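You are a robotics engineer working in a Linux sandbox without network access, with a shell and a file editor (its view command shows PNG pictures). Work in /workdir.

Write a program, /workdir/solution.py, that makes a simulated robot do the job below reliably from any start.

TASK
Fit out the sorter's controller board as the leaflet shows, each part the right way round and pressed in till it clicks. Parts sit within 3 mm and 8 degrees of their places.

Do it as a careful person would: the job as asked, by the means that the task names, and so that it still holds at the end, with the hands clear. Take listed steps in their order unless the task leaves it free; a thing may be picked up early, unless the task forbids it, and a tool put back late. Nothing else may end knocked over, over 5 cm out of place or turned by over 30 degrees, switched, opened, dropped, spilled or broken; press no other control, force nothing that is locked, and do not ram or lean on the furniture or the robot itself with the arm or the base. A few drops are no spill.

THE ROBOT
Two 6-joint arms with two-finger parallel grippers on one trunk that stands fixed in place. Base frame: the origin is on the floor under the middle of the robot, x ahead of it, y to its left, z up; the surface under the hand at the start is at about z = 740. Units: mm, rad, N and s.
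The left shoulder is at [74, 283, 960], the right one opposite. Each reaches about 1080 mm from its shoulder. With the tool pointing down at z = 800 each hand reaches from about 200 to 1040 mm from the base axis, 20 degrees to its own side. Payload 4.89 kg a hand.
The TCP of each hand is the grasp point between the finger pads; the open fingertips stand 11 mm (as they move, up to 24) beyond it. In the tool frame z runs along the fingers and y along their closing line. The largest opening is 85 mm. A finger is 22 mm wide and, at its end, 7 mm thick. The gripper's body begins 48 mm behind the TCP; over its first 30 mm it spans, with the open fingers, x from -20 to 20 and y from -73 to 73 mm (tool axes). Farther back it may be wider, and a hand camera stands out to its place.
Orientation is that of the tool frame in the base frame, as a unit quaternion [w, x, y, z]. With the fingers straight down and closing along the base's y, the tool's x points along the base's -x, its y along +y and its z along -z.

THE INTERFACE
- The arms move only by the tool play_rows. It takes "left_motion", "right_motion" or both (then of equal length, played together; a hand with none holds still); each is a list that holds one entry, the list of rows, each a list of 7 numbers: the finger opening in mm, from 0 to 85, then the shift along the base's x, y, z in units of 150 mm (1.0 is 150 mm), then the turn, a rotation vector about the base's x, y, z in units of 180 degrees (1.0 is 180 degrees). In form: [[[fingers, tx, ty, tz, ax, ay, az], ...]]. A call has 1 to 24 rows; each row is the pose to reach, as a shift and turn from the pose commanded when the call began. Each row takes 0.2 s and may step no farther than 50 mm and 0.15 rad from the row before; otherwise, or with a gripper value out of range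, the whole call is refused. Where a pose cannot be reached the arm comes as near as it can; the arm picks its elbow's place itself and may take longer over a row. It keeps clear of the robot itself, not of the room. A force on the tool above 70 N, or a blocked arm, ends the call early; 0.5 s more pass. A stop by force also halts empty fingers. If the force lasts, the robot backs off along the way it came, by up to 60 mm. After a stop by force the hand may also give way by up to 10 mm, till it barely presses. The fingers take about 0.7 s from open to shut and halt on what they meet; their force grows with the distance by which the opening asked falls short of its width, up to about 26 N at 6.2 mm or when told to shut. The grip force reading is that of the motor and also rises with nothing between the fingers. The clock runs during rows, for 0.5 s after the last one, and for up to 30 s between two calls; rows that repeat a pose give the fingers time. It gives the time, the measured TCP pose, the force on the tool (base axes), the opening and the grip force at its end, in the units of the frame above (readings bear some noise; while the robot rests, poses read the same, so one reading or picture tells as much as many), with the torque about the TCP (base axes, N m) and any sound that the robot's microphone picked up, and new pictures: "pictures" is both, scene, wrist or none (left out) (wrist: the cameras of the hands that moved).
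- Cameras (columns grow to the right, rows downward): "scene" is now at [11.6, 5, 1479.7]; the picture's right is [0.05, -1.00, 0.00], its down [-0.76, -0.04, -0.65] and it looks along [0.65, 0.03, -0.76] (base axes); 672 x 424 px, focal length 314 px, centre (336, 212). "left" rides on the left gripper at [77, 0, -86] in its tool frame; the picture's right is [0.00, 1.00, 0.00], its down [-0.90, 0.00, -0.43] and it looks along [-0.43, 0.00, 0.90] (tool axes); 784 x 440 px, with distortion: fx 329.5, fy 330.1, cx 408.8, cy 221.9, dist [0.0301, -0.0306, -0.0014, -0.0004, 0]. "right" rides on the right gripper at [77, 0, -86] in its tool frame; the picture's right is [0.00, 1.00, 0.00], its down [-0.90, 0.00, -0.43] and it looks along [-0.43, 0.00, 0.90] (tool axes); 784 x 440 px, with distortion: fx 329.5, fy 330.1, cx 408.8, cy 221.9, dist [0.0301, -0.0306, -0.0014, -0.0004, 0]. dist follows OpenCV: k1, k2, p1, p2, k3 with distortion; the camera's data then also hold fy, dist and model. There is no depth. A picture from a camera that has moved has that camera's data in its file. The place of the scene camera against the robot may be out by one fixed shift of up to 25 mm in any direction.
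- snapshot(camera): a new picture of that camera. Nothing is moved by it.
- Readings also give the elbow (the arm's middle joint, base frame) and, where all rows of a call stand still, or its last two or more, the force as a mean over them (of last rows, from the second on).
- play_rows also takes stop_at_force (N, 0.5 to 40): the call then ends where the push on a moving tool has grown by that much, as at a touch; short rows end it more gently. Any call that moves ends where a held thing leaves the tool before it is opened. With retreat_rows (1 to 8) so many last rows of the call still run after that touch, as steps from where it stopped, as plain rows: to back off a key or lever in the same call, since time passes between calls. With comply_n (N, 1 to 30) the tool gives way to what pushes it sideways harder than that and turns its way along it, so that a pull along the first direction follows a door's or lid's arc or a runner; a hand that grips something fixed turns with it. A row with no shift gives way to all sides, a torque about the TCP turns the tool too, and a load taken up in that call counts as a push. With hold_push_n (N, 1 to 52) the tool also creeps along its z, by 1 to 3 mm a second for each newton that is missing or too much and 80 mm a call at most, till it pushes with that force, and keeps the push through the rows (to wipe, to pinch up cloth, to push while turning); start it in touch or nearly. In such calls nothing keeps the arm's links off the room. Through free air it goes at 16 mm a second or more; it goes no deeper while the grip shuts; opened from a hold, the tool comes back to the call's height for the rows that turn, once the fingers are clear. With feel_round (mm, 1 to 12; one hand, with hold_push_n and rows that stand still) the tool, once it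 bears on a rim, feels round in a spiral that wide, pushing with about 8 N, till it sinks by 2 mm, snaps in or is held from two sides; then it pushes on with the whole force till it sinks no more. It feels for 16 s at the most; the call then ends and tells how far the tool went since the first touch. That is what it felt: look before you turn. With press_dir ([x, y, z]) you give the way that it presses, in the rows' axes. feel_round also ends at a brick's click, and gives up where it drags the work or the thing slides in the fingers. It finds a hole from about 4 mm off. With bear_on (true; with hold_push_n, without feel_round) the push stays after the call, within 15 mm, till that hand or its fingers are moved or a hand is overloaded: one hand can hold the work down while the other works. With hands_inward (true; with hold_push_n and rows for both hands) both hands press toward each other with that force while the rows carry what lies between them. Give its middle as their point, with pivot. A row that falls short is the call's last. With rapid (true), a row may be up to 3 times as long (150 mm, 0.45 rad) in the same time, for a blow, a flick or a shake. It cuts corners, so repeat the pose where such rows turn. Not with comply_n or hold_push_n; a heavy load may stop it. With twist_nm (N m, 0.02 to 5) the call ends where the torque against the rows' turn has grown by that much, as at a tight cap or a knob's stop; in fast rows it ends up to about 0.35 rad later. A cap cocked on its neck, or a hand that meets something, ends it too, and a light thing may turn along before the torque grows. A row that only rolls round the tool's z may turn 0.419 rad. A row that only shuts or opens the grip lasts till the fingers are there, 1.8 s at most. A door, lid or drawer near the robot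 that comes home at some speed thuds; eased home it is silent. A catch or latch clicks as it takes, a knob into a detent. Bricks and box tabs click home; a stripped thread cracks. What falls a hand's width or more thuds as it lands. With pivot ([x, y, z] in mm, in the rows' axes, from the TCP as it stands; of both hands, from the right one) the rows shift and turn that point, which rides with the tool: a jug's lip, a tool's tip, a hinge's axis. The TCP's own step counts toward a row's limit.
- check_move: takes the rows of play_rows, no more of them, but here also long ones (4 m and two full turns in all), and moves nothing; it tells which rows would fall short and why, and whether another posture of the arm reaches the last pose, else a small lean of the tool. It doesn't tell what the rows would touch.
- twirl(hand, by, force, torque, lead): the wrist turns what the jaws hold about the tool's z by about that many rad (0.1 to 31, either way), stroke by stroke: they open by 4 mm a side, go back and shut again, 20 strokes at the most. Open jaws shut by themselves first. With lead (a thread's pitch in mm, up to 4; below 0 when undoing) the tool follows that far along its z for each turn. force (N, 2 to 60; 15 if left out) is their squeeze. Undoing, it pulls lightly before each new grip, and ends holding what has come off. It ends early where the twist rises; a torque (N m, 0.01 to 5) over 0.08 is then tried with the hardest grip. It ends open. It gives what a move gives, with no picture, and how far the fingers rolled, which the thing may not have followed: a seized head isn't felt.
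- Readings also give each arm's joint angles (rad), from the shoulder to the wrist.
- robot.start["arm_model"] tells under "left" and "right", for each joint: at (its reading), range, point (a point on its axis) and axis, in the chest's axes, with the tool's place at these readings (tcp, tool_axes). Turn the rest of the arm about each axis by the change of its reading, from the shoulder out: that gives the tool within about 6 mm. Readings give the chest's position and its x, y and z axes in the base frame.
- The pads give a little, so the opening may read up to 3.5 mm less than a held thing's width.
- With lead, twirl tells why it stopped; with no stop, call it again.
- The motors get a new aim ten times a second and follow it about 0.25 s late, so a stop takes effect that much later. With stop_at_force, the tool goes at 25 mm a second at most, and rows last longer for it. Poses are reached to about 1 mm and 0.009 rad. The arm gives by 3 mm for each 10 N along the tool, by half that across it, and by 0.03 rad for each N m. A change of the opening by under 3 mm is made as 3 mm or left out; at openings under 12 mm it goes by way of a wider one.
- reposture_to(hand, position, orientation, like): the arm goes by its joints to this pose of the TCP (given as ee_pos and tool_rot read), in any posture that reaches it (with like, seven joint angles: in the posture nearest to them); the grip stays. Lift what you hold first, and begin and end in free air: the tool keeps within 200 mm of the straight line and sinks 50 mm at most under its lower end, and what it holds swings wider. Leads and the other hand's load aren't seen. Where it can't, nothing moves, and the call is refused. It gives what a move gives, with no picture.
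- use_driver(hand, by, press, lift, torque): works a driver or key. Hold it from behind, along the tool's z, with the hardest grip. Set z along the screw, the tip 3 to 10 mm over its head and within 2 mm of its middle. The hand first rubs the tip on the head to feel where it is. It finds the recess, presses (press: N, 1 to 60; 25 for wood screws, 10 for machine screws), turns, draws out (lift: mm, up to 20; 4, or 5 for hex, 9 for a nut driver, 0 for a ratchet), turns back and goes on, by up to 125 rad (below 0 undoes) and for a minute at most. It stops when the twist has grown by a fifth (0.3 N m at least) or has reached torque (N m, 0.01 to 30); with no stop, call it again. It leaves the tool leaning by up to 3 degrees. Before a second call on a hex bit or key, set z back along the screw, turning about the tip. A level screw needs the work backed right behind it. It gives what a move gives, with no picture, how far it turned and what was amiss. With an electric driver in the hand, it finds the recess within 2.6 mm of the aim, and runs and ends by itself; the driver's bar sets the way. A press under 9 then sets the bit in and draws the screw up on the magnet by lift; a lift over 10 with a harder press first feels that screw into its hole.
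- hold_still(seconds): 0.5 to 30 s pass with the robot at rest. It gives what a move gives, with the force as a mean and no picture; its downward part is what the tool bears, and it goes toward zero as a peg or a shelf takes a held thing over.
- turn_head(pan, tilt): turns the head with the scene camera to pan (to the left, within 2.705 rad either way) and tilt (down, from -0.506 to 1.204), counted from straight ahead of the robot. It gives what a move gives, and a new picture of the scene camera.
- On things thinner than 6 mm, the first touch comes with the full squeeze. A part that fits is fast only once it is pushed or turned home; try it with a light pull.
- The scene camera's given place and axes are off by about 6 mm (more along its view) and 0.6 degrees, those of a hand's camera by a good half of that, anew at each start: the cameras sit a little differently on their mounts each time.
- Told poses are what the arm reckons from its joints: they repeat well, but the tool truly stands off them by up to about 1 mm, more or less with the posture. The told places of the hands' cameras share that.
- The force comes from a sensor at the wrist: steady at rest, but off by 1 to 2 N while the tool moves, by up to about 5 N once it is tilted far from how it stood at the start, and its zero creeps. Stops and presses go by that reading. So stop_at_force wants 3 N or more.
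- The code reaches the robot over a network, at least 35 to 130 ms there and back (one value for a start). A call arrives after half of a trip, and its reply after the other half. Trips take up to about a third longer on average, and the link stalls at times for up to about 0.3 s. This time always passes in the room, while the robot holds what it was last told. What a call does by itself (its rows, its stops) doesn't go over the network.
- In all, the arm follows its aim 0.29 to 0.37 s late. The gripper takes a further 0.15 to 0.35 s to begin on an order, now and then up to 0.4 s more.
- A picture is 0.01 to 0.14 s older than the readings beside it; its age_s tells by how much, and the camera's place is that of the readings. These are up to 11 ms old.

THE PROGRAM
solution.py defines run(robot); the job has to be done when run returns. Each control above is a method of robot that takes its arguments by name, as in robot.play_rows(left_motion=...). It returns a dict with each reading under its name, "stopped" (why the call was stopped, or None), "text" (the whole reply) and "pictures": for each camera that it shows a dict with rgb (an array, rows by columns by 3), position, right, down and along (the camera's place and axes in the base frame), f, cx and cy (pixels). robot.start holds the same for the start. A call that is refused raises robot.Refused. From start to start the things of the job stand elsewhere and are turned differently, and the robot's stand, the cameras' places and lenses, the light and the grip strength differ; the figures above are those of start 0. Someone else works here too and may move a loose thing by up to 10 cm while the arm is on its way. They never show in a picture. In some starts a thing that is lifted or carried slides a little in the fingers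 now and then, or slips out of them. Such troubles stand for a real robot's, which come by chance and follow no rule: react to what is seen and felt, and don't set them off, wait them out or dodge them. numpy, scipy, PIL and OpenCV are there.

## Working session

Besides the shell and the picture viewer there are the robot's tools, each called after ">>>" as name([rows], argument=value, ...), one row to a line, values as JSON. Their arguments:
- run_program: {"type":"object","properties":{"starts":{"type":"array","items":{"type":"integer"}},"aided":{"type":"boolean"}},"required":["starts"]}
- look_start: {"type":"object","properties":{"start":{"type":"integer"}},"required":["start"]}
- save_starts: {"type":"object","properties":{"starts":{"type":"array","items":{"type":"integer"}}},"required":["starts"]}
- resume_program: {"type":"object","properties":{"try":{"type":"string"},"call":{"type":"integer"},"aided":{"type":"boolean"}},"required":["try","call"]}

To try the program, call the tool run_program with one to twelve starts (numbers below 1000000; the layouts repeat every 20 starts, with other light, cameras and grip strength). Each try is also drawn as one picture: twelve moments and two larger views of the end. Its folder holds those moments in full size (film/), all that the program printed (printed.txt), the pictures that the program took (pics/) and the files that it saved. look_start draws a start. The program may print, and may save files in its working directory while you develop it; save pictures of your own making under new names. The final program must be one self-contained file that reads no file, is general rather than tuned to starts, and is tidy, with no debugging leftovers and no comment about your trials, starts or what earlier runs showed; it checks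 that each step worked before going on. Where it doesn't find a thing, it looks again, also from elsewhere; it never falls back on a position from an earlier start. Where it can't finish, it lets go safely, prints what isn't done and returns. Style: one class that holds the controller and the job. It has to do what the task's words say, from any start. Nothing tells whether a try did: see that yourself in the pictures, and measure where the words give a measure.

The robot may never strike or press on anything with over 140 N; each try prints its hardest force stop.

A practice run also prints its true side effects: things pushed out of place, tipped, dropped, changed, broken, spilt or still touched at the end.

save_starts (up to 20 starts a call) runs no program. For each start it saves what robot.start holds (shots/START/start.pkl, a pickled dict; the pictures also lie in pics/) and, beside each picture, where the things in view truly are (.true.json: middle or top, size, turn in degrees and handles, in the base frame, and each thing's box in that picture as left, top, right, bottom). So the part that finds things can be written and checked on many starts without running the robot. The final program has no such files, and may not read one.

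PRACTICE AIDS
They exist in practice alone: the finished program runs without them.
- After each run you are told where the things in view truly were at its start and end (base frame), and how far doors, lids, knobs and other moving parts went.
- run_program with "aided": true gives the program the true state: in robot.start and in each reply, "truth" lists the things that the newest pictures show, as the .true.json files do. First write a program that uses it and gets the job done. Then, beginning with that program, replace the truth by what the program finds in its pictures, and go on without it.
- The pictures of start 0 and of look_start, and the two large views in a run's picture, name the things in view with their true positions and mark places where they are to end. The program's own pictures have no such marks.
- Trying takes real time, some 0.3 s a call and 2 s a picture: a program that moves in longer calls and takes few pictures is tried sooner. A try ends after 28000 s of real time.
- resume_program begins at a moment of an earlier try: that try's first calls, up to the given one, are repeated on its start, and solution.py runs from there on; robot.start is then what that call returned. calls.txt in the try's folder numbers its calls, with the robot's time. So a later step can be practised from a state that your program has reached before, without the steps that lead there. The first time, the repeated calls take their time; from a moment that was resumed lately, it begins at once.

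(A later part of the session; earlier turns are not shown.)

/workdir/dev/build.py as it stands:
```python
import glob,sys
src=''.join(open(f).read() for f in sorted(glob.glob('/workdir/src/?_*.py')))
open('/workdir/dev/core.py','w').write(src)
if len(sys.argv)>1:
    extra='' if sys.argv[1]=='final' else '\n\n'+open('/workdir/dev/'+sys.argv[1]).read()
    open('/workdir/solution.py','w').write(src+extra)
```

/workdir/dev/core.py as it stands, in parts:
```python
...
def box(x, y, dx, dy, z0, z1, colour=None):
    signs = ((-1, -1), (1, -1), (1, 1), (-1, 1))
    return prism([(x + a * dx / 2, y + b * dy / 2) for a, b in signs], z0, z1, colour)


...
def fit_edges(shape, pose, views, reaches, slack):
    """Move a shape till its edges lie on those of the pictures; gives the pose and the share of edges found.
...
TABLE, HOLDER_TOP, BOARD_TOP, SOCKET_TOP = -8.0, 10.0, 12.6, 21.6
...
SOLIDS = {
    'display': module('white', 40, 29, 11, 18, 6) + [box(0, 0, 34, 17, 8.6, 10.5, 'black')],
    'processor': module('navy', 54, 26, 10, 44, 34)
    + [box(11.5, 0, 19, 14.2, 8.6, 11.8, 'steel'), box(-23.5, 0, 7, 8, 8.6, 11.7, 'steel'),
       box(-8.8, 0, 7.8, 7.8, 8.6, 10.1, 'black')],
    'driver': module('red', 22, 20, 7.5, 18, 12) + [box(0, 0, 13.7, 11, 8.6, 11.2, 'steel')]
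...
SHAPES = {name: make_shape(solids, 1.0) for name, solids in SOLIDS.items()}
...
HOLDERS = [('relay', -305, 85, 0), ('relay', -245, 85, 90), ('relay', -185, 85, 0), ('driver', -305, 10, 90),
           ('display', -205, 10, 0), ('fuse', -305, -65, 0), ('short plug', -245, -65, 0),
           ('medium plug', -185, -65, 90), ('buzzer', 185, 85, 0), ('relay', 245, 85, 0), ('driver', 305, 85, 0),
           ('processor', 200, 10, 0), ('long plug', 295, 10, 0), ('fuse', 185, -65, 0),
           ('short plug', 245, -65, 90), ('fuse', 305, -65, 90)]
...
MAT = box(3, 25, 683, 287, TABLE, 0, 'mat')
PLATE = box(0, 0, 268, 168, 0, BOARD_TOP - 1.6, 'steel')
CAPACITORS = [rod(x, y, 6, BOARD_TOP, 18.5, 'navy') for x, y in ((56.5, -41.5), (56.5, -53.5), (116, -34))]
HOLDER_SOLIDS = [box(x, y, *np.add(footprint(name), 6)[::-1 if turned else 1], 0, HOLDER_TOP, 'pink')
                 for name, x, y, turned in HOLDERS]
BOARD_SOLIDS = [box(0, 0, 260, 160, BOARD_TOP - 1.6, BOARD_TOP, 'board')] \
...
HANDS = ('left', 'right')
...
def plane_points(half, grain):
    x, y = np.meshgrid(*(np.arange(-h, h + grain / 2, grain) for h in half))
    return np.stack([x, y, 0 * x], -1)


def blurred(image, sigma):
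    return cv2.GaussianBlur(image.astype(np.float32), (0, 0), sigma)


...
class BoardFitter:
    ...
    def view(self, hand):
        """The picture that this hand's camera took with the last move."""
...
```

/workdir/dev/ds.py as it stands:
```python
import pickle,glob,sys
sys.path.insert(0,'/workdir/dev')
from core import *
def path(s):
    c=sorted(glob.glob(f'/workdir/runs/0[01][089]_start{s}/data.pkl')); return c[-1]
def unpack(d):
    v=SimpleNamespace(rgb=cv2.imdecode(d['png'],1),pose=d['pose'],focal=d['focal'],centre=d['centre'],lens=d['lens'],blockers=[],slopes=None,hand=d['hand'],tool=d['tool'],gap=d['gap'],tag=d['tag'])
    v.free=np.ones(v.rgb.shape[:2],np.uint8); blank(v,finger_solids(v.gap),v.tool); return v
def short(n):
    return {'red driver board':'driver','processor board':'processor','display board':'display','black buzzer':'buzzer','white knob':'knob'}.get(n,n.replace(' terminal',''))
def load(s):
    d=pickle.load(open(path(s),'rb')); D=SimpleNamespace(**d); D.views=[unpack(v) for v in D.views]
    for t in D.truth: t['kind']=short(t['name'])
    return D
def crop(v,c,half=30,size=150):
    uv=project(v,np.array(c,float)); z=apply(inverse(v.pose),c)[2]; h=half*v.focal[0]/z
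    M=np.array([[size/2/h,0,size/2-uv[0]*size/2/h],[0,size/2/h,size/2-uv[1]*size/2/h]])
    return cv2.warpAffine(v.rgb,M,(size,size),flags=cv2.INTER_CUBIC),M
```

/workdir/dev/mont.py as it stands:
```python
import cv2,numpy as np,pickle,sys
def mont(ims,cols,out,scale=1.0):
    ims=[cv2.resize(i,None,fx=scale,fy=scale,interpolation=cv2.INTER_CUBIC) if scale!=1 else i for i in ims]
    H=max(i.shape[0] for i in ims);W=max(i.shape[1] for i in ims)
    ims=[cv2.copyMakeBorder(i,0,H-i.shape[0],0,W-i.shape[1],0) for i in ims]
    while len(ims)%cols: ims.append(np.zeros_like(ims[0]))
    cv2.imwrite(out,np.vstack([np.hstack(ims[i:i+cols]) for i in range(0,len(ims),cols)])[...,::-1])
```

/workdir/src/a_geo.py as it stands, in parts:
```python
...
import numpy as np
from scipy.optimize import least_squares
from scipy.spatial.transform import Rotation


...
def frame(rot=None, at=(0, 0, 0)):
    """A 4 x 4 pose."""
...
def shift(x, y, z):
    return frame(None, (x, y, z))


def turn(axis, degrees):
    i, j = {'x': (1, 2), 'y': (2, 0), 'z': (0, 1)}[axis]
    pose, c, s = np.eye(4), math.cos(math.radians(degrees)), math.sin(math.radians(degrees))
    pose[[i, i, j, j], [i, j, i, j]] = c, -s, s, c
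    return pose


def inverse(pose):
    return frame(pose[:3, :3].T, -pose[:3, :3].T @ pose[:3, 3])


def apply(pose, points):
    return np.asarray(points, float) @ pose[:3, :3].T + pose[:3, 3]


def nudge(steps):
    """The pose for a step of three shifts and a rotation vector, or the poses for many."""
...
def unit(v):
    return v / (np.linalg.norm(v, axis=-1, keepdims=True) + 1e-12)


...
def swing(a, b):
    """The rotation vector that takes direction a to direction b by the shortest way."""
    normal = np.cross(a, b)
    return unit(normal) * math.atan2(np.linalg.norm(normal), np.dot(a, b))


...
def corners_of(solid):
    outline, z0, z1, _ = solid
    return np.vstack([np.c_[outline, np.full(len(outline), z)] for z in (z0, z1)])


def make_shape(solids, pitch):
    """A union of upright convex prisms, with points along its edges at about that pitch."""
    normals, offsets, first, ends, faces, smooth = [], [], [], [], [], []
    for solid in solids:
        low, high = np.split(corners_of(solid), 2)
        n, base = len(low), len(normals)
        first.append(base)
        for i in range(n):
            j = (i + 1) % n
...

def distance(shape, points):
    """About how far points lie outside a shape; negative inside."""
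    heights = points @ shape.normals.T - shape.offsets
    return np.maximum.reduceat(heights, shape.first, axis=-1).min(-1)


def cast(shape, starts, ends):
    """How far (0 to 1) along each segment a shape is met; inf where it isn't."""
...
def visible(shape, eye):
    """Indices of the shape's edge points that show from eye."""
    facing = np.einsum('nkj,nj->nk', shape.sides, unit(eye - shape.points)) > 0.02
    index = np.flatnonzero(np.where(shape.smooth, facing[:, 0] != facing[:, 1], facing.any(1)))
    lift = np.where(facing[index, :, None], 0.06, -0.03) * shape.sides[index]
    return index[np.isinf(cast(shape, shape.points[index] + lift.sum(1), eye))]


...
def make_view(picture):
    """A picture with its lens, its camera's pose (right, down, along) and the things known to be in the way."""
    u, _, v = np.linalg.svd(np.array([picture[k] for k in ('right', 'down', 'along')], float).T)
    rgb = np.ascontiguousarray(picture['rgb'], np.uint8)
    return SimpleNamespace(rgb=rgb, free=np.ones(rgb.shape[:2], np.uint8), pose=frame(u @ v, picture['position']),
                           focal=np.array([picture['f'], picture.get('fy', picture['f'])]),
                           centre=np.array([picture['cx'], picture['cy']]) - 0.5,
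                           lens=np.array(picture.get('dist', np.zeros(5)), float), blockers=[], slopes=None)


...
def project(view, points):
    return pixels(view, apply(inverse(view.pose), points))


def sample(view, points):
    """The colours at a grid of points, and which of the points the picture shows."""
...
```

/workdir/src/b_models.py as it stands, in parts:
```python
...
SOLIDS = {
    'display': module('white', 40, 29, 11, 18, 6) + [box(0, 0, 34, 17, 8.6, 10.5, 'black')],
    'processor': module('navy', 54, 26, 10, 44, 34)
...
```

View /workdir/pics/a.png

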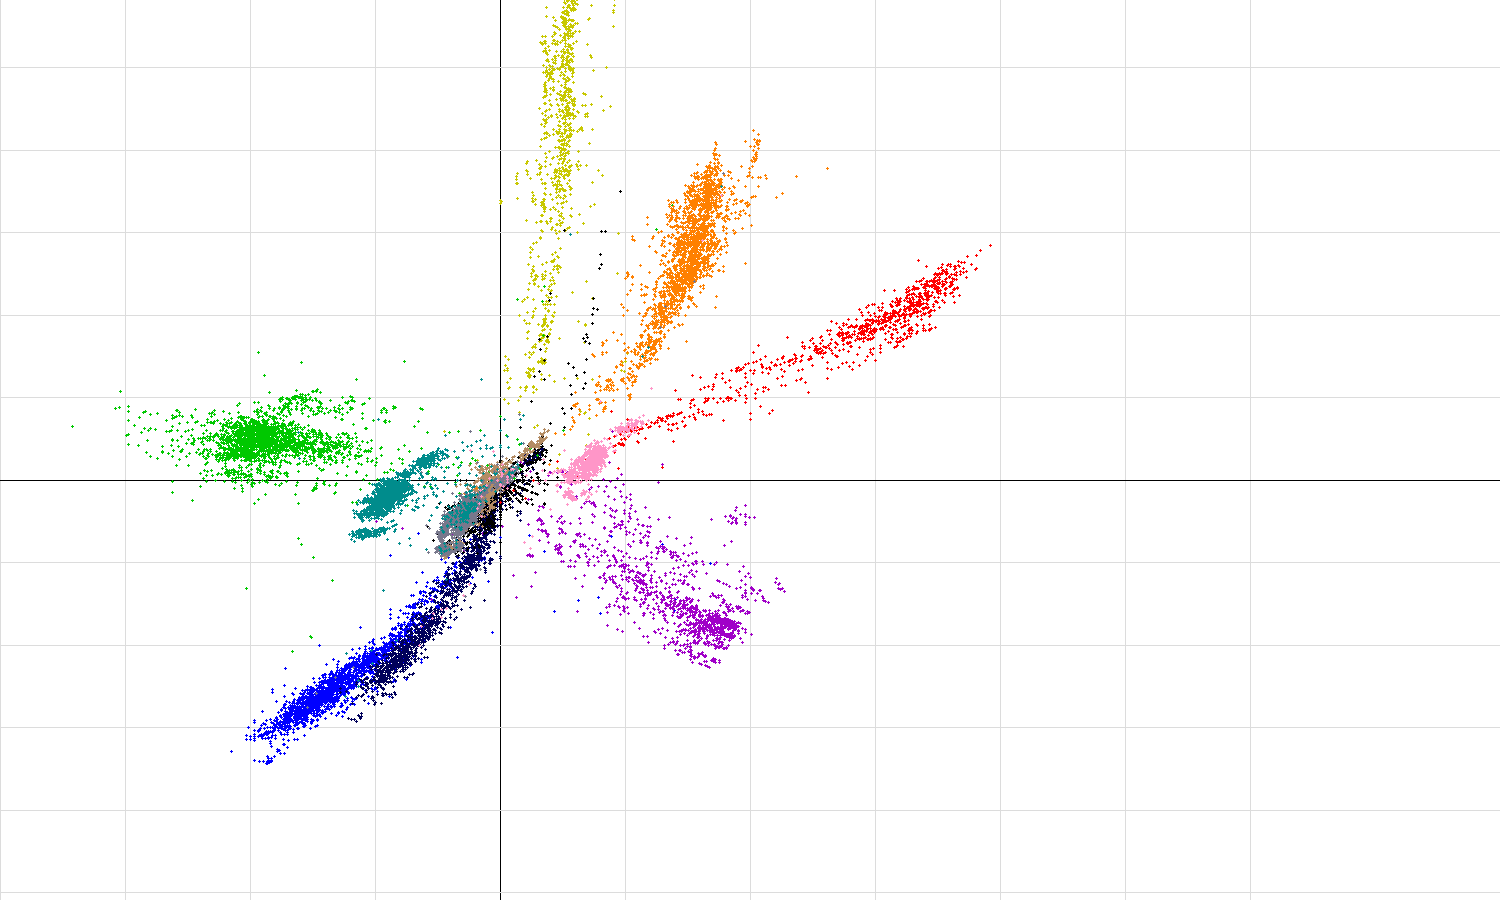

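```bash
cd /workdir; python - <<'E'
import re
p='src/a_geo.py'; s=open(p).read()
old=s[s.index('def make_shape('):s.index('def distance(')]
new='''def make_body(solids):
    """A union of upright convex prisms, each given by its planes: the sides, the bottom and the top."""
    normals, offsets, first = [], [], []
    for outline, z0, z1, _ in solids:
        sides = unit((np.roll(outline, -1, 0) - outline)[:, ::-1] * (1, -1))
        first.append(len(normals))
        normals += [(*side, 0) for side in sides] + [(0, 0, -1), (0, 0, 1)]
        offsets += [*(sides * outline).sum(1), -z0, z1]
    corners = np.vstack([corners_of(solid) for solid in solids])
    low, high = corners.min(0), corners.max(0)
    return SimpleNamespace(solids=solids, normals=np.array(normals), offsets=np.array(offsets), first=first,
                           corners=corners, low=low, high=high, middle=(low + high) / 2)


def make_shape(solids, pitch):
    """A body with points along its edges at about that pitch."""
    shape, ends, faces, smooth = make_body(solids), [], [], []
    for solid, base in zip(solids, shape.first):
        low, high = np.split(corners_of(solid), 2)
        n = len(low)
        for i in range(n):
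            j = (i + 1) % n
            ends += [(high[i], high[j]), (low[i], low[j]), (low[j], high[j])]
            faces += [(base + i, base + n + 1), (base + i, base + n), (base + i, base + j)]
            smooth += [False, False, n > 8]
    ends = np.array(ends)
    span = ends[:, 1] - ends[:, 0]
    length = np.linalg.norm(span, axis=1)
    count = np.where(length < 0.3, 0, np.maximum(1, np.round(length / pitch))).astype(int)
    edge = np.repeat(np.arange(len(count)), count)
    along = np.concatenate([(np.arange(n) + 0.5) / n for n in count if n])
    points, sides = ends[edge, 0] + along[:, None] * span[edge], shape.normals[np.array(faces)[edge]]
    bare = (distance(shape, points + 0.04 * sides[:, 0] - 0.1 * sides[:, 1]) > 0) \\
        | (distance(shape, points + 0.04 * sides[:, 1] - 0.1 * sides[:, 0]) > 0)
    edge = edge[bare]
    shape.points, shape.sides, shape.tangents = points[bare], sides[bare], unit(span[edge])
    shape.lengths, shape.smooth = length[edge] / count[edge], np.array(smooth)[edge]
    return shape


def skin(body, pitch):
    """Points spread over a body's surface at about that pitch, with their normals, areas and colours."""
    def spread(length):
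        count = max(1, round(length / pitch))
        return (np.arange(count) + 0.5) / count

    rows = []
    for (outline, z0, z1, colour), base in zip(body.solids, body.first):
        n, low, size = len(outline), outline.min(0), np.ptp(outline, axis=0)
        every = max(1, round(pitch / np.linalg.norm(outline[1] - outline[0]))) if n > 8 else 1
        for i in range(0, n, every):
            a, span = outline[i], outline[(i + 1) % n] - outline[i]
            cells = list(itertools.product(spread(np.linalg.norm(span)), spread(z1 - z0)))
            area = every * np.linalg.norm(span) * (z1 - z0) / len(cells)
            rows += [((*(a + s * span), z0 + t * (z1 - z0)), body.normals[base + i], area, colour) for s, t in cells]
        cells = low + size * np.array(list(itertools.product(*map(spread, size))))
        within = cells[(cells @ body.normals[base:base + n, :2].T < body.offsets[base:base + n]).all(1)]
        rows += [((*cell, z), (0, 0, way), size.prod() / len(cells), colour)
                 for cell in within for z, way in ((z0, -1), (z1, 1))]
    points, normals, areas, colours = map(np.array, zip(*rows))
    bare = (distance(body, points + 0.05 * normals) > 0) & (areas > 0.1 * pitch ** 2)
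    return points[bare], normals[bare], areas[bare], colours[bare]


'''
s=s.replace(old,new)
s=s.replace('from scipy.optimize import least_squares\n','from scipy.optimize import least_squares\nfrom scipy.spatial import ConvexHull\n')
s=s.replace("blockers=[], slopes=None)","tint=np.zeros(2),\n                           blockers=[], slopes=None)")
open(p,'w').write(s)
E
cat > src/d_parts.py <<'E'


# ---------------------------------------------------------------- finding the parts

# Each colour's hue in degrees, and the saturation at which it begins.
HUES = {'red': (32, 0.36), 'orange': (61, 0.3), 'brass': (76, 0.27), 'yellow': (83, 0.25), 'green': (165, 0.31),
        'blue': (242, 0.3), 'navy': (251, 0.27), 'purple': (314, 0.2)}
COLOURS = [*HUES, 'white', 'black', 'hole', 'steel']
MAT_TONE = (-0.067, -0.1)
SLANTS, EDGE_WORTH = 8, 4.0
FIXED_SOLIDS = [MAT, PLATE] + HOLDER_SOLIDS + BOARD_SOLIDS + CAPACITORS
REGION = np.array([600, 380])
SIGHTLINES = unit(np.array([v for v in itertools.product(range(-5, 6), repeat=3) if np.abs(v).max() == 5], np.float32))


def tones(rgb, tint):
    """Red against green, yellow against blue, and brightness, on a scale that shadows don't stretch."""
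    r, g, b = np.moveaxis(np.log(rgb.astype(np.float32) + 10), -1, 0)
    return (r - g) / 2 ** 0.5 - float(tint[0]), (r + g - 2 * b) / 6 ** 0.5 - float(tint[1]), (r + g + b) / 3


def measure_tint(views, kit):
    """A camera's colour cast, from how the bare mat looks in its pictures."""
    grid = plane_points((330, 110), 4) + (0, 25, 0)
    bare = distance(make_body([PLATE] + HOLDER_SOLIDS), grid + (0, 0, 5)) > 10
    seen = np.vstack([rgb[shown & bare] for rgb, shown in (sample(view, apply(kit, grid)) for view in views)])
    return np.median(tones(seen, MAT_TONE)[:2], axis=1)


def likeness(tone, level, colour):
    """From -1 to 1, how much each pixel looks like that colour; level is the brightness of the ground."""
    a, b, light = tone
    if colour in HUES:
        hue, least = math.radians(HUES[colour][0]), HUES[colour][1]
        along, across = a * math.cos(hue) + b * math.sin(hue), b * math.cos(hue) - a * math.sin(hue)
        return np.clip(np.minimum((along - least) / 0.08, (0.08 + 0.15 * along - abs(across)) / 0.05), -1, 1)
    vivid, light = np.hypot(a, b), light - level
    if colour == 'white':
        return np.clip(np.minimum((light - 0.12) / 0.12, (0.15 - np.hypot(a - 0.01, b - 0.04)) / 0.04), -1, 1)
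    if colour == 'steel':
        stands_out = np.clip(np.maximum(light - 0.2, -light - 0.3) / 0.15, -0.1, 0.7)
        return np.clip(np.minimum(stands_out, (0.16 - vivid) / 0.05), -1, 1)
    return np.clip(np.minimum((-light - 0.55) / 0.2, (0.3 - vivid) / 0.08 if colour == 'black' else 1), -1, 1)


@functools.lru_cache(maxsize=None)
def height_map(bare):
    """How high the kit stands at each millimetre of the table, with or without its holders."""
    heights = np.full(2 * REGION[::-1] + 1, TABLE, np.float32)
    for outline, _, top, _ in sorted(FIXED_SOLIDS, key=lambda solid: solid[2]):
        if not bare or top != HOLDER_TOP:
            cv2.fillConvexPoly(heights, np.round(outline + REGION).astype(np.int32), top)
    return cv2.erode(heights, np.ones((3, 3), np.uint8))


def headroom(shape, poses):
    """How far a part at each of these poses in the kit's frame is above what bears it."""
    points = np.vstack([shape.corners, shape.points[::4]])
    x, y, z = np.moveaxis(poses[:, :3, :3] @ points.T + poses[:, :3, 3:], 1, 0).astype(np.float32)
    ground = [cv2.remap(height_map(bare), x + int(REGION[0]), y + int(REGION[1]), cv2.INTER_NEAREST,
                        borderMode=cv2.BORDER_REPLICATE) for bare in (False, True)]
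    return (z - np.where(points[:, 2] < 0, ground[1], ground[0])).min(1)


def is_round(name):
    return name in ('knob', 'buzzer')


@functools.lru_cache(maxsize=None)
def rests(name):
    """The directions, in a part's own axes, that point up when it lies or stands still on a flat top."""
    shape, found = SHAPES[name], [np.array([0, 0, 1.0])]
    planes = ConvexHull(shape.corners - shape.middle).equations
    for *normal, offset in planes:
        up = -np.array(normal)
        if is_round(name) and abs(up[2]) < 0.99:
            up = np.array([0, 1.0, 0])
        steady = (planes[:, :3] @ (-offset * np.array(normal)) + planes[:, 3]).max() < 0.15
        if steady and max(up @ known for known in found) < 0.95:
            found.append(up)
    return np.array(found)


@functools.lru_cache(maxsize=None)
def model_of(name):
    """A part's surface and edge points, and how much each of them shows along each line of sight."""
    pitch = 3.0 if np.ptp(SHAPES[name].corners) > 28 else 2.4
    shape = make_shape(SOLIDS[name], pitch)
    points, normals, areas, colours = skin(shape, pitch)
    weights = np.zeros((len(SIGHTLINES), len(points) + len(shape.points)), np.float32)
    for row, line in zip(weights, SIGHTLINES):
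        eye = shape.middle + 200 * line
        index = np.flatnonzero(normals @ line > -0.12)
        index = index[np.isinf(cast(shape, points[index] + 0.05 * normals[index], eye + 40 * normals[index]))]
        row[index] = areas[index]
        index = visible(shape, eye)
        row[len(points) + index] = EDGE_WORTH * shape.lengths[index] * np.linalg.norm(np.cross(shape.tangents[index], line), axis=1)
    every = np.vstack([points, shape.points])
    return SimpleNamespace(points=np.c_[every, np.ones(len(every))].T.astype(np.float32), weights=weights,
                           normals=normals.T.astype(np.float32), tangents=shape.tangents.T.astype(np.float32),
                           layers=np.array([SLANTS + COLOURS.index(colour) for colour in colours], np.float32))


def make_patch(view, target, half=46.0):
    """The piece of a picture around target, as a camera aimed straight at it would show it.

    Its layers tell where there are edges of each slant and where there is each colour, blurred and sharp."""
    eye = view.pose[:3, 3]
    far = float(np.linalg.norm(target - eye))
    pose = frame(Rotation.from_rotvec(swing(view.pose[:3, 2], target - eye)).as_matrix() @ view.pose[:3, :3], eye)
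    grain = max(far / view.focal[0], 0.5)
    grid = apply(pose, plane_points([round(half / grain) * grain] * 2, grain) + (0, 0, far))
    rgb, shown = sample(view, grid)
    depth = np.where(shown, np.float32(1e4), np.float32(0))
    for body, place in view.blockers:
        back = inverse(place)
        share = cast(body, apply(back, eye), apply(back, 1.5 * grid[::2, ::2].reshape(-1, 3) - 0.5 * eye))
        share = share.reshape(grid[::2, ::2].shape[:2]).repeat(2, 0).repeat(2, 1)[:len(grid), :len(grid)]
        depth = np.minimum(depth, 1.5 * far * share)
    tone = tones(blurred(rgb, 0.5), view.tint)
    level = float(np.median(tone[2][shown])) if shown.any() else 0.0
    smooth = blurred(np.dstack(tone) * (1.2, 1.2, 1.0), 0.6)
    gx, gy = (cv2.Scharr(smooth, cv2.CV_32F, 1 - k, k) / 32 for k in (0, 1))
    slopes = [np.linalg.norm(gy * math.cos(a) - gx * math.sin(a), axis=2) for a in np.arange(SLANTS) * math.pi / SLANTS]
    edges = [np.maximum(slopes[k] - slopes[k - SLANTS // 2] - 0.008, 0) for k in range(SLANTS)]
    edges = [edge / (edge + 0.04) for edge in edges]
    colours = [likeness(tone, level, colour) for colour in COLOURS]
    layers = [np.vstack([blurred(cv2.dilate(edge, np.ones((size, size), np.uint8)), sigma) - 0.3 for edge in edges]
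                        + [blurred(colour, sigma) for colour in colours]) for size, sigma in ((3, 1.0 / grain), (1, 0.5))]
    return SimpleNamespace(back=inverse(pose), focal=far / grain, size=len(grid), depth=depth.astype(np.float32), layers=layers,
                           worth=min(1.0, 180 / far))


def rate(name, poses, patches, sharp):
    """How well the pictures bear out a part at each of these poses, and the most that they could."""
    model, scores, most = model_of(name), 0, 0
    count = len(model.layers)
    for patch in patches:
        local = (patch.back @ poses)[:, :3].astype(np.float32)
        line = -unit(np.einsum('nji,nj->ni', local[:, :, :3], local @ np.float32([*SHAPES[name].middle, 1])))
        weights = model.weights[(line @ SIGHTLINES.T).argmax(1)]
        weights[:, :count] *= np.maximum(line @ model.normals, 0)
        x, y, z = (local[:, k] @ model.points for k in range(3))
        u, v = (np.clip(a * np.float32(patch.focal) / z + (patch.size - 1) / 2, 0, patch.size - 1) for a in (x, y))
        weights *= cv2.remap(patch.depth, u, v, cv2.INTER_NEAREST) > z - 2.5
        slant = np.arctan2(local[:, 1, :3] @ model.tangents, local[:, 0, :3] @ model.tangents)
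        v[:, :count] += patch.size * model.layers
        v[:, count:] += patch.size * (np.rint(slant * (SLANTS / math.pi)).astype(np.int16) % SLANTS)
        scores += patch.worth * np.einsum('nm,nm->n', weights, cv2.remap(patch.layers[sharp], u, v, cv2.INTER_LINEAR))
        most += patch.worth * (weights[:, :count].sum(1) + 0.4 * weights[:, count:].sum(1))
    return scores, most


def settle(name, seeds, judge, spread, rounds=9, keep=32):
    """Improve the best seeds by random steps about the part's middle, dropping the worse ones as it goes.

    spread is the first steps' size along and about the part's axes. Gives the poses that are left, best first."""
    rng, centred = np.random.default_rng(0), shift(*SHAPES[name].middle)
    poses, scores = seeds, judge(seeds, False)
    for k in range(rounds):
        chosen = []
        for i in np.argsort(-scores)[:600]:
            if all(np.trace(poses[i, :3, :3].T @ poses[j, :3, :3]) < 2.9 for j in chosen):
                chosen.append(i)
                if len(chosen) >= max(3, keep * 0.7 ** k):
                    break
        poses, sharp = poses[chosen], k >= rounds - 4
        steps = rng.normal(size=(len(poses), 24 + 6 * k, 6)) * spread * 0.8 ** k
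        steps = np.concatenate([steps, -steps], 1)
        tried = judge((poses[:, None] @ centred @ nudge(steps.reshape(-1, 6)).reshape(len(poses), -1, 4, 4)
                       @ inverse(centred)).reshape(-1, 4, 4), sharp).reshape(len(poses), -1)
        best = np.take_along_axis(steps, np.argsort(-tried)[:, :6, None], 1)
        poses = poses @ centred @ nudge(best.mean(1)) @ inverse(centred)
        scores = judge(poses, sharp)
    order = np.argsort(-scores)
    return poses[order], scores[order]


def resting_poses(name, spot):
    """Poses in the kit's frame in which a part could lie about that spot."""
    shape = SHAPES[name]
    lying = np.array([turn('z', yaw) @ nudge([0, 0, 0, *(swing(up, (0, 0, 1)) if up[2] > -0.99 else (math.pi, 0, 0))])
                      @ shift(*-shape.middle) for up in rests(name) for yaw in range(0, 360, 15)])
    poses = np.vstack([shift(spot[0] + x, spot[1] + y, 0) @ lying for x, y in itertools.product((-4, 0, 4), repeat=2)])
    poses[:, 2, 3] -= headroom(shape, poses)
    held = [shift(x, y, HOLDER_TOP) @ turn('z', turned + flip) for kind, x, y, turned in HOLDERS for flip in (0, 180)
            if kind in name and math.dist((x, y), spot[:2]) < 20]
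    return np.vstack([poses, *(pose[None] for pose in held)])


def find_lying(name, spot, kit, patches):
    """The pose in which a part best fits the pictures of a spot in the kit's frame, its score and its quality."""
    def judge(poses, sharp):
        room = headroom(SHAPES[name], poses)
        scores, most = rate(name, kit @ poses, patches, sharp)
        return scores - 0.05 * most * (np.maximum(-room - 0.8, 0) + np.clip(room - 1.2, 0, 3))

    poses, scores = settle(name, resting_poses(name, spot), judge, np.repeat([2.0, 0.17], 3))
    return poses[0], scores[0], scores[0] / (rate(name, kit @ poses[:1], patches, True)[1][0] + 1)
E
python dev/build.py; sed -i 's/blockers=\[\],/blockers=[],tint=np.zeros(2),/' dev/ds.py
cat >> dev/ds.py <<'E'
def prep(D):
    for h in HANDS:
        vs=[v for v in D.views if v.hand==h]; t=measure_tint([v for v in vs if v.tag=='survey'],D.kit[h])
        for v in vs: v.tint=t
    return D
def near(spot,r=75): return make_body([s for s in FIXED_SOLIDS if distance(make_body([s]),np.array([spot[0],spot[1],(s[1]+s[2])/2]))<r] or [MAT])
def draw(v,name,P,half=24,size=130,col=(255,255,0)):
    sh=SHAPES[name]; im,M=crop(v,apply(P,sh.middle),half*(1.5 if name in('processor','display') else 1),size)
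    i=visible(sh,apply(inverse(P),v.pose[:3,3])); uv=project(v,apply(P,sh.points[i]))@M[:,:2].T+M[:,2]
    for u,w in np.round(uv).astype(int):
        if 0<=u<size and 0<=w<size: im[w,u]=col
    return im
E
cat > dev/p1.py <<'E'
from ds import *
from mont import mont
import time
t0=time.time()
for n in SHAPES: m=model_of(n); print(n,m.weights.shape,np.round(rests(n),2).tolist())
print(time.time()-t0)
ims=[];rng=np.random.default_rng(1)
for s in map(int,sys.argv[1:]):
    D=prep(load(s))
    for i,t in enumerate(D.truth):
        V=[v for v in D.views if v.tag==i]; n=t['kind']
        if len(V)<2 or n not in SHAPES: continue
        K=D.kit[V[0].hand]; spot=apply(inverse(K),t['centre'])+rng.normal(0,2,3); t0=time.time()
        for v in V: v.blockers=[(near(spot),K)]
        pt=[make_patch(v,apply(K,spot)) for v in V]; t1=time.time()
        P,sc,q=find_lying(n,spot,K,pt); P=K@P
        print(s,n,'%.2f %.2f'%(t1-t0,time.time()-t1),int(sc),'%.2f'%q,np.round(apply(P,SHAPES[n].middle)-t['centre'],1),round(np.degrees(np.arccos(P[2,2]))),t['tilt'],round(np.degrees(np.arctan2(P[1,0],P[0,0]))),t['yaw'])
        ims+=[draw(v,n,P) for v in V]
mont(ims,12,'/workdir/pics/a.png')
E
cd dev; OMP_NUM_THREADS=1 python p1.py 3 12
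```

```text
display (602, 698) [[0.0, 0.0, 1.0], [0.61, 0.17, 0.77], [-0.61, 0.17, 0.77], [0.0, -0.99, 0.17], [0.0, 0.99, 0.17], [-0.0, -0.0, -1.0]]
processor (602, 1125) [[0.0, 0.0, 1.0], [0.0, -0.99, 0.14], [0.0, 0.99, 0.14], [0.0, 0.0, -1.0]]
driver (602, 791) [[0.0, 0.0, 1.0], [0.0, 0.99, 0.1], [0.0, 0.94, -0.34], [-0.0, -0.0, -1.0], [0.95, -0.0, -0.32], [-0.99, 0.0, 0.14], [1.0, 0.0, -0.0], [0.0, -1.0, 0.0], [-0.0, -0.94, -0.34], [-0.95, -0.0, -0.32]]
blue relay (602, 510) [[0.0, 0.0, 1.0], [-0.0, 1.0, -0.0], [-1.0, -0.0, -0.0], [-0.0, -0.0, -1.0], [0.0, 0.71, 0.7], [1.0, 0.0, -0.0], [0.0, -1.0, 0.0], [0.8, 0.0, 0.6], [0.0, -0.71, 0.7]]
orange relay (602, 510) [[0.0, 0.0, 1.0], [-0.0, 1.0, -0.0], [-1.0, -0.0, -0.0], [-0.0, -0.0, -1.0], [0.0, 0.71, 0.7], [1.0, 0.0, -0.0], [0.0, -1.0, 0.0], [0.8, 0.0, 0.6], [0.0, -0.71, 0.7]]
yellow fuse (602, 344) [[0.0, 0.0, 1.0], [0.0, 1.0, 0.06], [-1.0, 0.0, 0.04], [-0.0, -0.0, -1.0], [1.0, 0.0, 0.04], [-0.0, -1.0, 0.06]]
red fuse (602, 344) [[0.0, 0.0, 1.0], [0.0, 1.0, 0.06], [-1.0, 0.0, 0.04], [-0.0, -0.0, -1.0], [1.0, 0.0, 0.04], [-0.0, -1.0, 0.06]]
purple fuse (602, 344) [[0.0, 0.0, 1.0], [0.0, 1.0, 0.06], [-1.0, 0.0, 0.04], [-0.0, -0.0, -1.0], [1.0, 0.0, 0.04], [-0.0, -1.0, 0.06]]
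short plug (602, 418) [[0.0, 0.0, 1.0], [0.01, 0.02, -1.0], [-1.0, -0.0, -0.0], [-0.0, -1.0, -0.0], [1.0, 0.0, 0.0], [-0.0, 1.0, 0.02]]
medium plug (602, 510) [[0.0, 0.0, 1.0], [0.01, 0.02, -1.0], [-1.0, -0.0, -0.0], [-0.0, 1.0, 0.02], [0.0, -1.0, 0.0], [1.0, -0.0, -0.0]]
long plug (602, 394) [[0.0, 0.0, 1.0], [0.01, 0.02, -1.0], [-1.0, -0.0, -0.0], [-0.0, 1.0, 0.02], [1.0, -0.0, -0.0], [0.0, -1.0, 0.0]]
knob (602, 320) [[0.0, 0.0, 1.0], [0.0, 1.0, 0.0], [0.0, -0.0, -1.0]]
buzzer (602, 287) [[0.0, 0.0, 1.0], [0.0, 1.0, 0.0], [0.0, 0.0, -1.0]]
2.4107182025909424
3 blue relay 0.04 0.16 1897 0.84 [-0.2 -0.6  0.4] 91 90 -152 -151.0
3 orange relay 0.03 0.13 1671 0.80 [ 0.8 -0.3  0.3] 92 90 -175 -174.0
3 blue relay 0.03 0.13 1848 0.86 [ 0.3 -0.2  0.3] 90 90 -52 -52.0
3 orange relay 0.04 0.14 1859 0.84 [ 0.5 -0.1  0.2] 91 90 140 139.0
3 yellow fuse 0.03 0.10 1355 0.98 [ 0.1 -0.1  0.4] 86 86 73 73.0
3 red fuse 0.03 0.09 1106 0.80 [ 0.2 -0.6  0.7] 86 86 -117 -118.0
3 purple fuse 0.04 0.12 530 0.70 [ 0.2 -0.1  1. ] 3 0 -91 -90.0
3 driver 0.03 0.31 1724 0.75 [-0.  -0.5  0. ] 118 117 -179 -179.0
3 driver 0.03 0.23 1701 0.82 [-0.3  0.4  0.1] 111 112 179 179.0
3 processor 0.04 0.28 2710 0.68 [-0.  -0.3  0.5] 1 0 -90 -90.0
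3 display 0.04 0.18 2172 0.68 [ 0.5 -0.4  0.2] 0 0 90 -90.0
3 short plug 0.04 0.12 637 0.49 [-0.5 -0.4  0.4] 89 90 -90 -90.0
3 long plug 0.03 0.12 1269 0.65 [ 0.5 -0.1  0.1] 90 90 -101 -101.0
3 short plug 0.03 0.11 584 0.45 [-0.3  0.4  2.2] 87 90 109 113.0
3 medium plug 0.04 0.14 1116 0.70 [-0.6 -0.3  0.1] 89 90 -141 -140.0
3 buzzer 0.04 0.11 809 0.93 [ 0.3 -0.2 -0.3] 2 0 -19 -143.0
3 knob 0.04 0.10 274 0.26 [ 1.5 -2.5  2.3] 21 0 -84 2.0
12 blue relay 0.03 0.13 2024 0.90 [-0.5  0.6 -0.3] 91 90 106 105.0
12 orange relay 0.03 0.13 1683 0.76 [ 0.   0.6 -0.5] 91 90 -43 -44.0
12 blue relay 0.03 0.14 1917 0.84 [-0.1  0.1  1.1] 89 90 152 153.0
12 orange relay 0.04 0.13 1884 0.88 [-0.2  1.4 -1.2] 96 98 -90 -89.0
12 yellow fuse 0.03 0.09 1157 0.85 [-0.9  0.5  0.1] 90 86 76 75.0
12 red fuse 0.03 0.09 1093 0.79 [0.2 0.3 1.1] 87 86 54 -125.0
12 purple fuse 0.04 0.09 971 0.76 [0.7 0.5 0.9] 86 86 104 -77.0
12 driver 0.03 0.24 1659 0.74 [-0.7  0.6 -1.1] 111 112 -139 -140.0
12 driver 0.03 0.24 1495 0.76 [ 1.3 -0.   2.4] 119 117 -25 -25.0
12 processor 0.04 0.27 3344 0.77 [ 0.3 -0.7  1. ] 0 0 -90 -90.0
12 display 0.04 0.17 900 0.27 [-0.4  1.5  0.2] 1 0 90 -90.0
12 short plug 0.03 0.10 1011 0.77 [-0.2  0.5 -0.3] 89 90 -124 -123.0
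12 long plug 0.03 0.11 1463 0.74 [-0.   0.8  0.6] 89 90 -140 -139.0
12 short plug 0.03 0.11 780 0.57 [-0.1  0.4  0.8] 90 90 -161 -161.0
12 medium plug 0.03 0.14 993 0.59 [-1.1  0.5 -0.5] 88 90 -102 -102.0
12 buzzer 0.04 0.08 811 0.93 [0.5 0.5 0.5] 2 0 -20 -90.0
12 knob 0.04 0.09 281 0.26 [ 0.7 -0.5  1.6] 11 0 -112 46.0
```

View /workdir/pics/a.png

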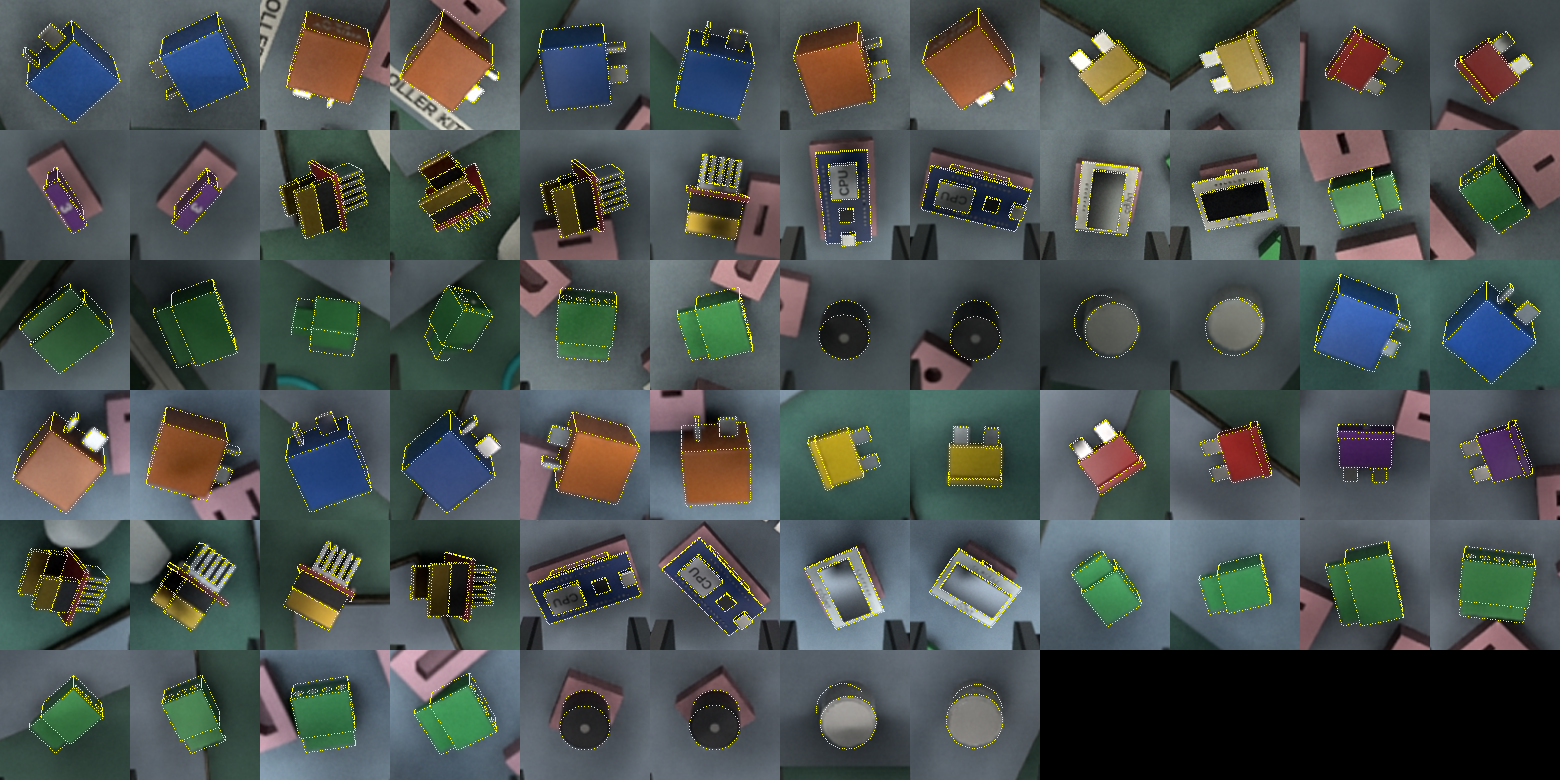

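```bash
cd /workdir; python - <<'E'
p='src/b_models.py'; s=open(p).read()
s=s.replace("[box(0, 0, 34, 17, 8.6, 10.5, 'black')]","[box(0, 0, 34, 17, 8.6, 10.5, 'steel')]")
open(p,'w').write(s)
p='src/d_parts.py'; s=open(p).read()
s=s.replace("""    points, normals, areas, colours = skin(shape, pitch)
""","""    points, normals, areas, colours = skin(shape, pitch)
    colours[(colours == 'white') & (normals[:, 2] == 0)] = 'steel'
""")
open(p,'w').write(s)
E
python dev/build.py
cat > dev/p2.py <<'E'
from ds import *
from mont import mont
import time,collections
ims=[];rng=np.random.default_rng(1);E=collections.defaultdict(list);Q=collections.defaultdict(list)
def err(n,P,t):
    dy=(np.degrees(np.arctan2(P[1,0],P[0,0]))-t['yaw']+180)%360-180; flip=abs(dy)>90 and 'fuse' not in n and not is_round(n); dy=(dy+90)%180-90
    return np.r_[apply(P,SHAPES[n].middle)-t['centre'],np.degrees(np.arccos(min(1,P[2,2])))-t['tilt'],0 if is_round(n) else dy,flip]
R={}
for s in range(20):
    D=prep(load(s))
    for i,t in enumerate(D.truth):
        V=[v for v in D.views if v.tag==i]; n=t['kind']
        if len(V)<2 or n not in SHAPES: continue
        K=D.kit[V[0].hand]; spot=apply(inverse(K),t['centre'])+rng.normal(0,2,3)
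        for v in V: v.blockers=[(near(spot),K)]
        pt=[make_patch(v,apply(K,spot)) for v in V]
        P,sc,q=find_lying(n,spot,K,pt); P=K@P
        P2,sh=fit_edges(SHAPES[n],P,V,(2,1.5,1.5),(1,1,1,.05,.05,.05))
        e,e2=err(n,P,t),err(n,P2,t); k=n.split()[-1]; R[s,i]=(n,P2,q)
        bad=np.abs(e2[:3]).max()>2.2 or np.abs(e2[3:5]).max()>6 or q<.35
        if not bad: E[k].append(np.r_[e,e2]); Q[k].append(q)
        if bad or (e2[5] and n!='display'):
            print(len(ims)//2,s,i,n,'q%.2f'%q,np.round(e2,1),t['tilt']); ims+=[draw(v,n,P2) for v in V]
np.set_printoptions(suppress=True,linewidth=200)
for k,v in E.items(): print(k,len(v),'q',np.percentile(Q[k],[0,10,50]).round(2),'\n  mean',np.mean(v,0).round(2),'\n  std',np.std(v,0).round(2))
mont(ims[:96],12,'/workdir/pics/a.png'); pickle.dump(R,open('R.pkl','wb'))
E
cd dev; OMP_NUM_THREADS=1 python p2.py
```

```text
0 0 12 long plug q0.81 [-0.1  0.7 -0.4 -6.8  0.2  0. ] 90
1 0 14 medium plug q-0.01 [-0.2  1.1  1.2 -0.1  2.1  0. ] 90
2 0 17 medium plug q0.74 [-1.9  5.5 -0.   0.7  0.1  0. ] 90
3 1 0 blue relay q0.92 [  3.1   3.3  -2.4 -19.   89.8   0. ] 90
4 2 0 blue relay q0.86 [-0.5  0.3  0.5  0.9 59.   1. ] 90
5 2 16 knob q0.60 [-6.000e-01 -1.000e-01  2.000e-01  1.796e+02  0.000e+00  0.000e+00] 0
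6 3 16 knob q0.45 [  0.2  -0.3  -0.8 179.5   0.    0. ] 0
7 4 14 medium plug q0.28 [-0.8  0.5  0.2  2.8 -0.6  0. ] 0
8 4 16 knob q0.57 [ -0.5   0.7  -0.8 179.8   0.    0. ] 0
9 5 16 knob q0.47 [-6.000e-01  1.000e-01  3.000e-01  1.775e+02  0.000e+00  0.000e+00] 0
10 6 1 orange relay q0.77 [  1.6   5.7  -2.3 -46.6  -0.1   1. ] 113
11 8 0 blue relay q0.91 [-0.1  0.7 -1.4 -3.3 -0.4  1. ] 79
12 8 1 orange relay q0.90 [-0.3  0.4 -0.  -1.8 78.3  1. ] 90
13 8 4 yellow fuse q0.72 [ 0.2  0.7  0.8  9.1 -0.5  0. ] 86
14 8 13 short plug q0.73 [ 0.5  0.2 -1.1 -0.6 86.3  1. ] 90
15 8 14 medium plug q0.21 [-0.1  0.8  0.2  1.7 -0.3  0. ] 0
16 8 16 knob q0.41 [-1.000e-01  1.000e+00 -1.000e-01  1.789e+02  0.000e+00  0.000e+00] 0
17 9 1 orange relay q0.67 [ 0.4 -3.9 -0.3 31.9 -0.2  1. ] 29
18 9 3 orange relay q0.81 [-0.7 -0.1 -1.   0.4 -0.1  1. ] 0
19 10 12 long plug q0.72 [-0.7  0.1 -0.2 -9.5  1.1  0. ] 90
20 10 16 knob q-0.16 [ -9.5  -2.8   3.3 110.2   0.    0. ] 0
21 10 17 knob q-0.19 [  0.9   3.2   3.7 110.2   0.    0. ] 0
22 11 11 short plug q0.68 [  0.5   0.9  -2.9 -23.    4.4   0. ] 124
23 11 16 knob q0.69 [  1.   -0.3   0.5 179.8   0.    0. ] 0
24 12 16 knob q0.57 [  0.2   0.6   0.6 179.6   0.    0. ] 0
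25 13 11 short plug q0.33 [ 1.3 -0.1  1.7 -1.1 17.6  0. ] 90
26 15 11 short plug q0.53 [-1.5 -5.   3.7 86.9 -1.   1. ] 49
27 17 12 long plug q0.63 [-0.6 -0.8 -3.   4.7  0.1  0. ] 90
28 17 13 short plug q0.68 [-1.4 -0.6 -2.4 -8.5 -2.9  0. ] 109
29 17 16 knob q0.58 [1.000e-01 7.000e-01 1.800e+00 1.701e+02 0.000e+00 0.000e+00] 0
30 18 1 orange relay q0.25 [ -1.6   3.3   7.2 -79.5  90.    0. ] 90
31 18 16 knob q0.72 [  0.   -0.    0.  178.8   0.    0. ] 0
32 18 17 orange relay q-0.93 [  1.2   8.9   6.2 -62.1 -82.4   0. ] 90
33 19 8 driver q0.48 [ 0.   2.9  8.2 -2.   0.4  1. ] 110
relay 75 q [0.7  0.77 0.84] 
  mean [-0.08  0.05  0.17  0.03 -0.13  0.03 -0.12  0.06 -0.47  0.1  -0.1   0.03] 
  std [0.48 0.5  0.64 1.66 0.64 0.16 0.5  0.5  0.59 0.92 0.52 0.16]
fuse 59 q [0.61 0.7  0.78] 
  mean [-0.08 -0.01  0.8   0.85  0.18  0.   -0.13 -0.02  0.49  0.88 -0.02  0.  ] 
  std [0.5  0.45 0.52 1.9  0.9  0.   0.5  0.44 0.52 1.48 0.55 0.  ]
driver 39 q [0.54 0.63 0.72] 
  mean [-0.05 -0.04 -0.03 -0.4  -0.07  0.   -0.01 -0.01 -0.33  0.24 -0.11  0.  ] 
  std [0.53 0.47 0.65 1.03 0.73 0.   0.52 0.43 0.55 0.77 0.6  0.  ]
processor 20 q [0.55 0.63 0.68] 
  mean [-0.02 -0.25  0.79  1.18  0.02  0.    0.   -0.2   0.05  0.93  0.09  0.  ] 
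  std [0.38 0.5  0.39 0.78 0.21 0.   0.36 0.53 0.41 0.78 0.15 0.  ]
display 20 q [0.47 0.57 0.67] 
  mean [-0.22  0.26  0.27  1.24  0.11  0.3  -0.2   0.24 -0.48  0.8   0.06  0.3 ] 
  std [0.41 0.51 0.42 0.86 0.34 0.46 0.41 0.45 0.45 0.34 0.2  0.46]
plug 69 q [0.42 0.5  0.68] 
  mean [-0.2  -0.02  0.25 -0.51 -0.02  0.   -0.23 -0.06 -0.05 -0.55 -0.01  0.  ] 
  std [0.51 0.48 0.51 2.42 1.19 0.   0.51 0.53 0.56 2.44 1.07 0.  ]
buzzer 20 q [0.7  0.72 0.89] 
  mean [-0.1   0.1  -0.27  2.16  0.    0.   -0.07  0.12 -0.39  1.96  0.    0.  ] 
  std [0.46 0.36 0.47 0.91 0.   0.   0.42 0.33 0.5  1.   0.   0.  ]
knob 6 q [0.42 0.48 0.68] 
  mean [-0.1   0.1  -0.43  1.38  0.    0.   -0.12  0.13 -0.76  0.97  0.    0.  ] 
  std [0.25 0.25 0.4  0.93 0.   0.   0.3  0.28 0.41 0.52 0.   0.  ]
```

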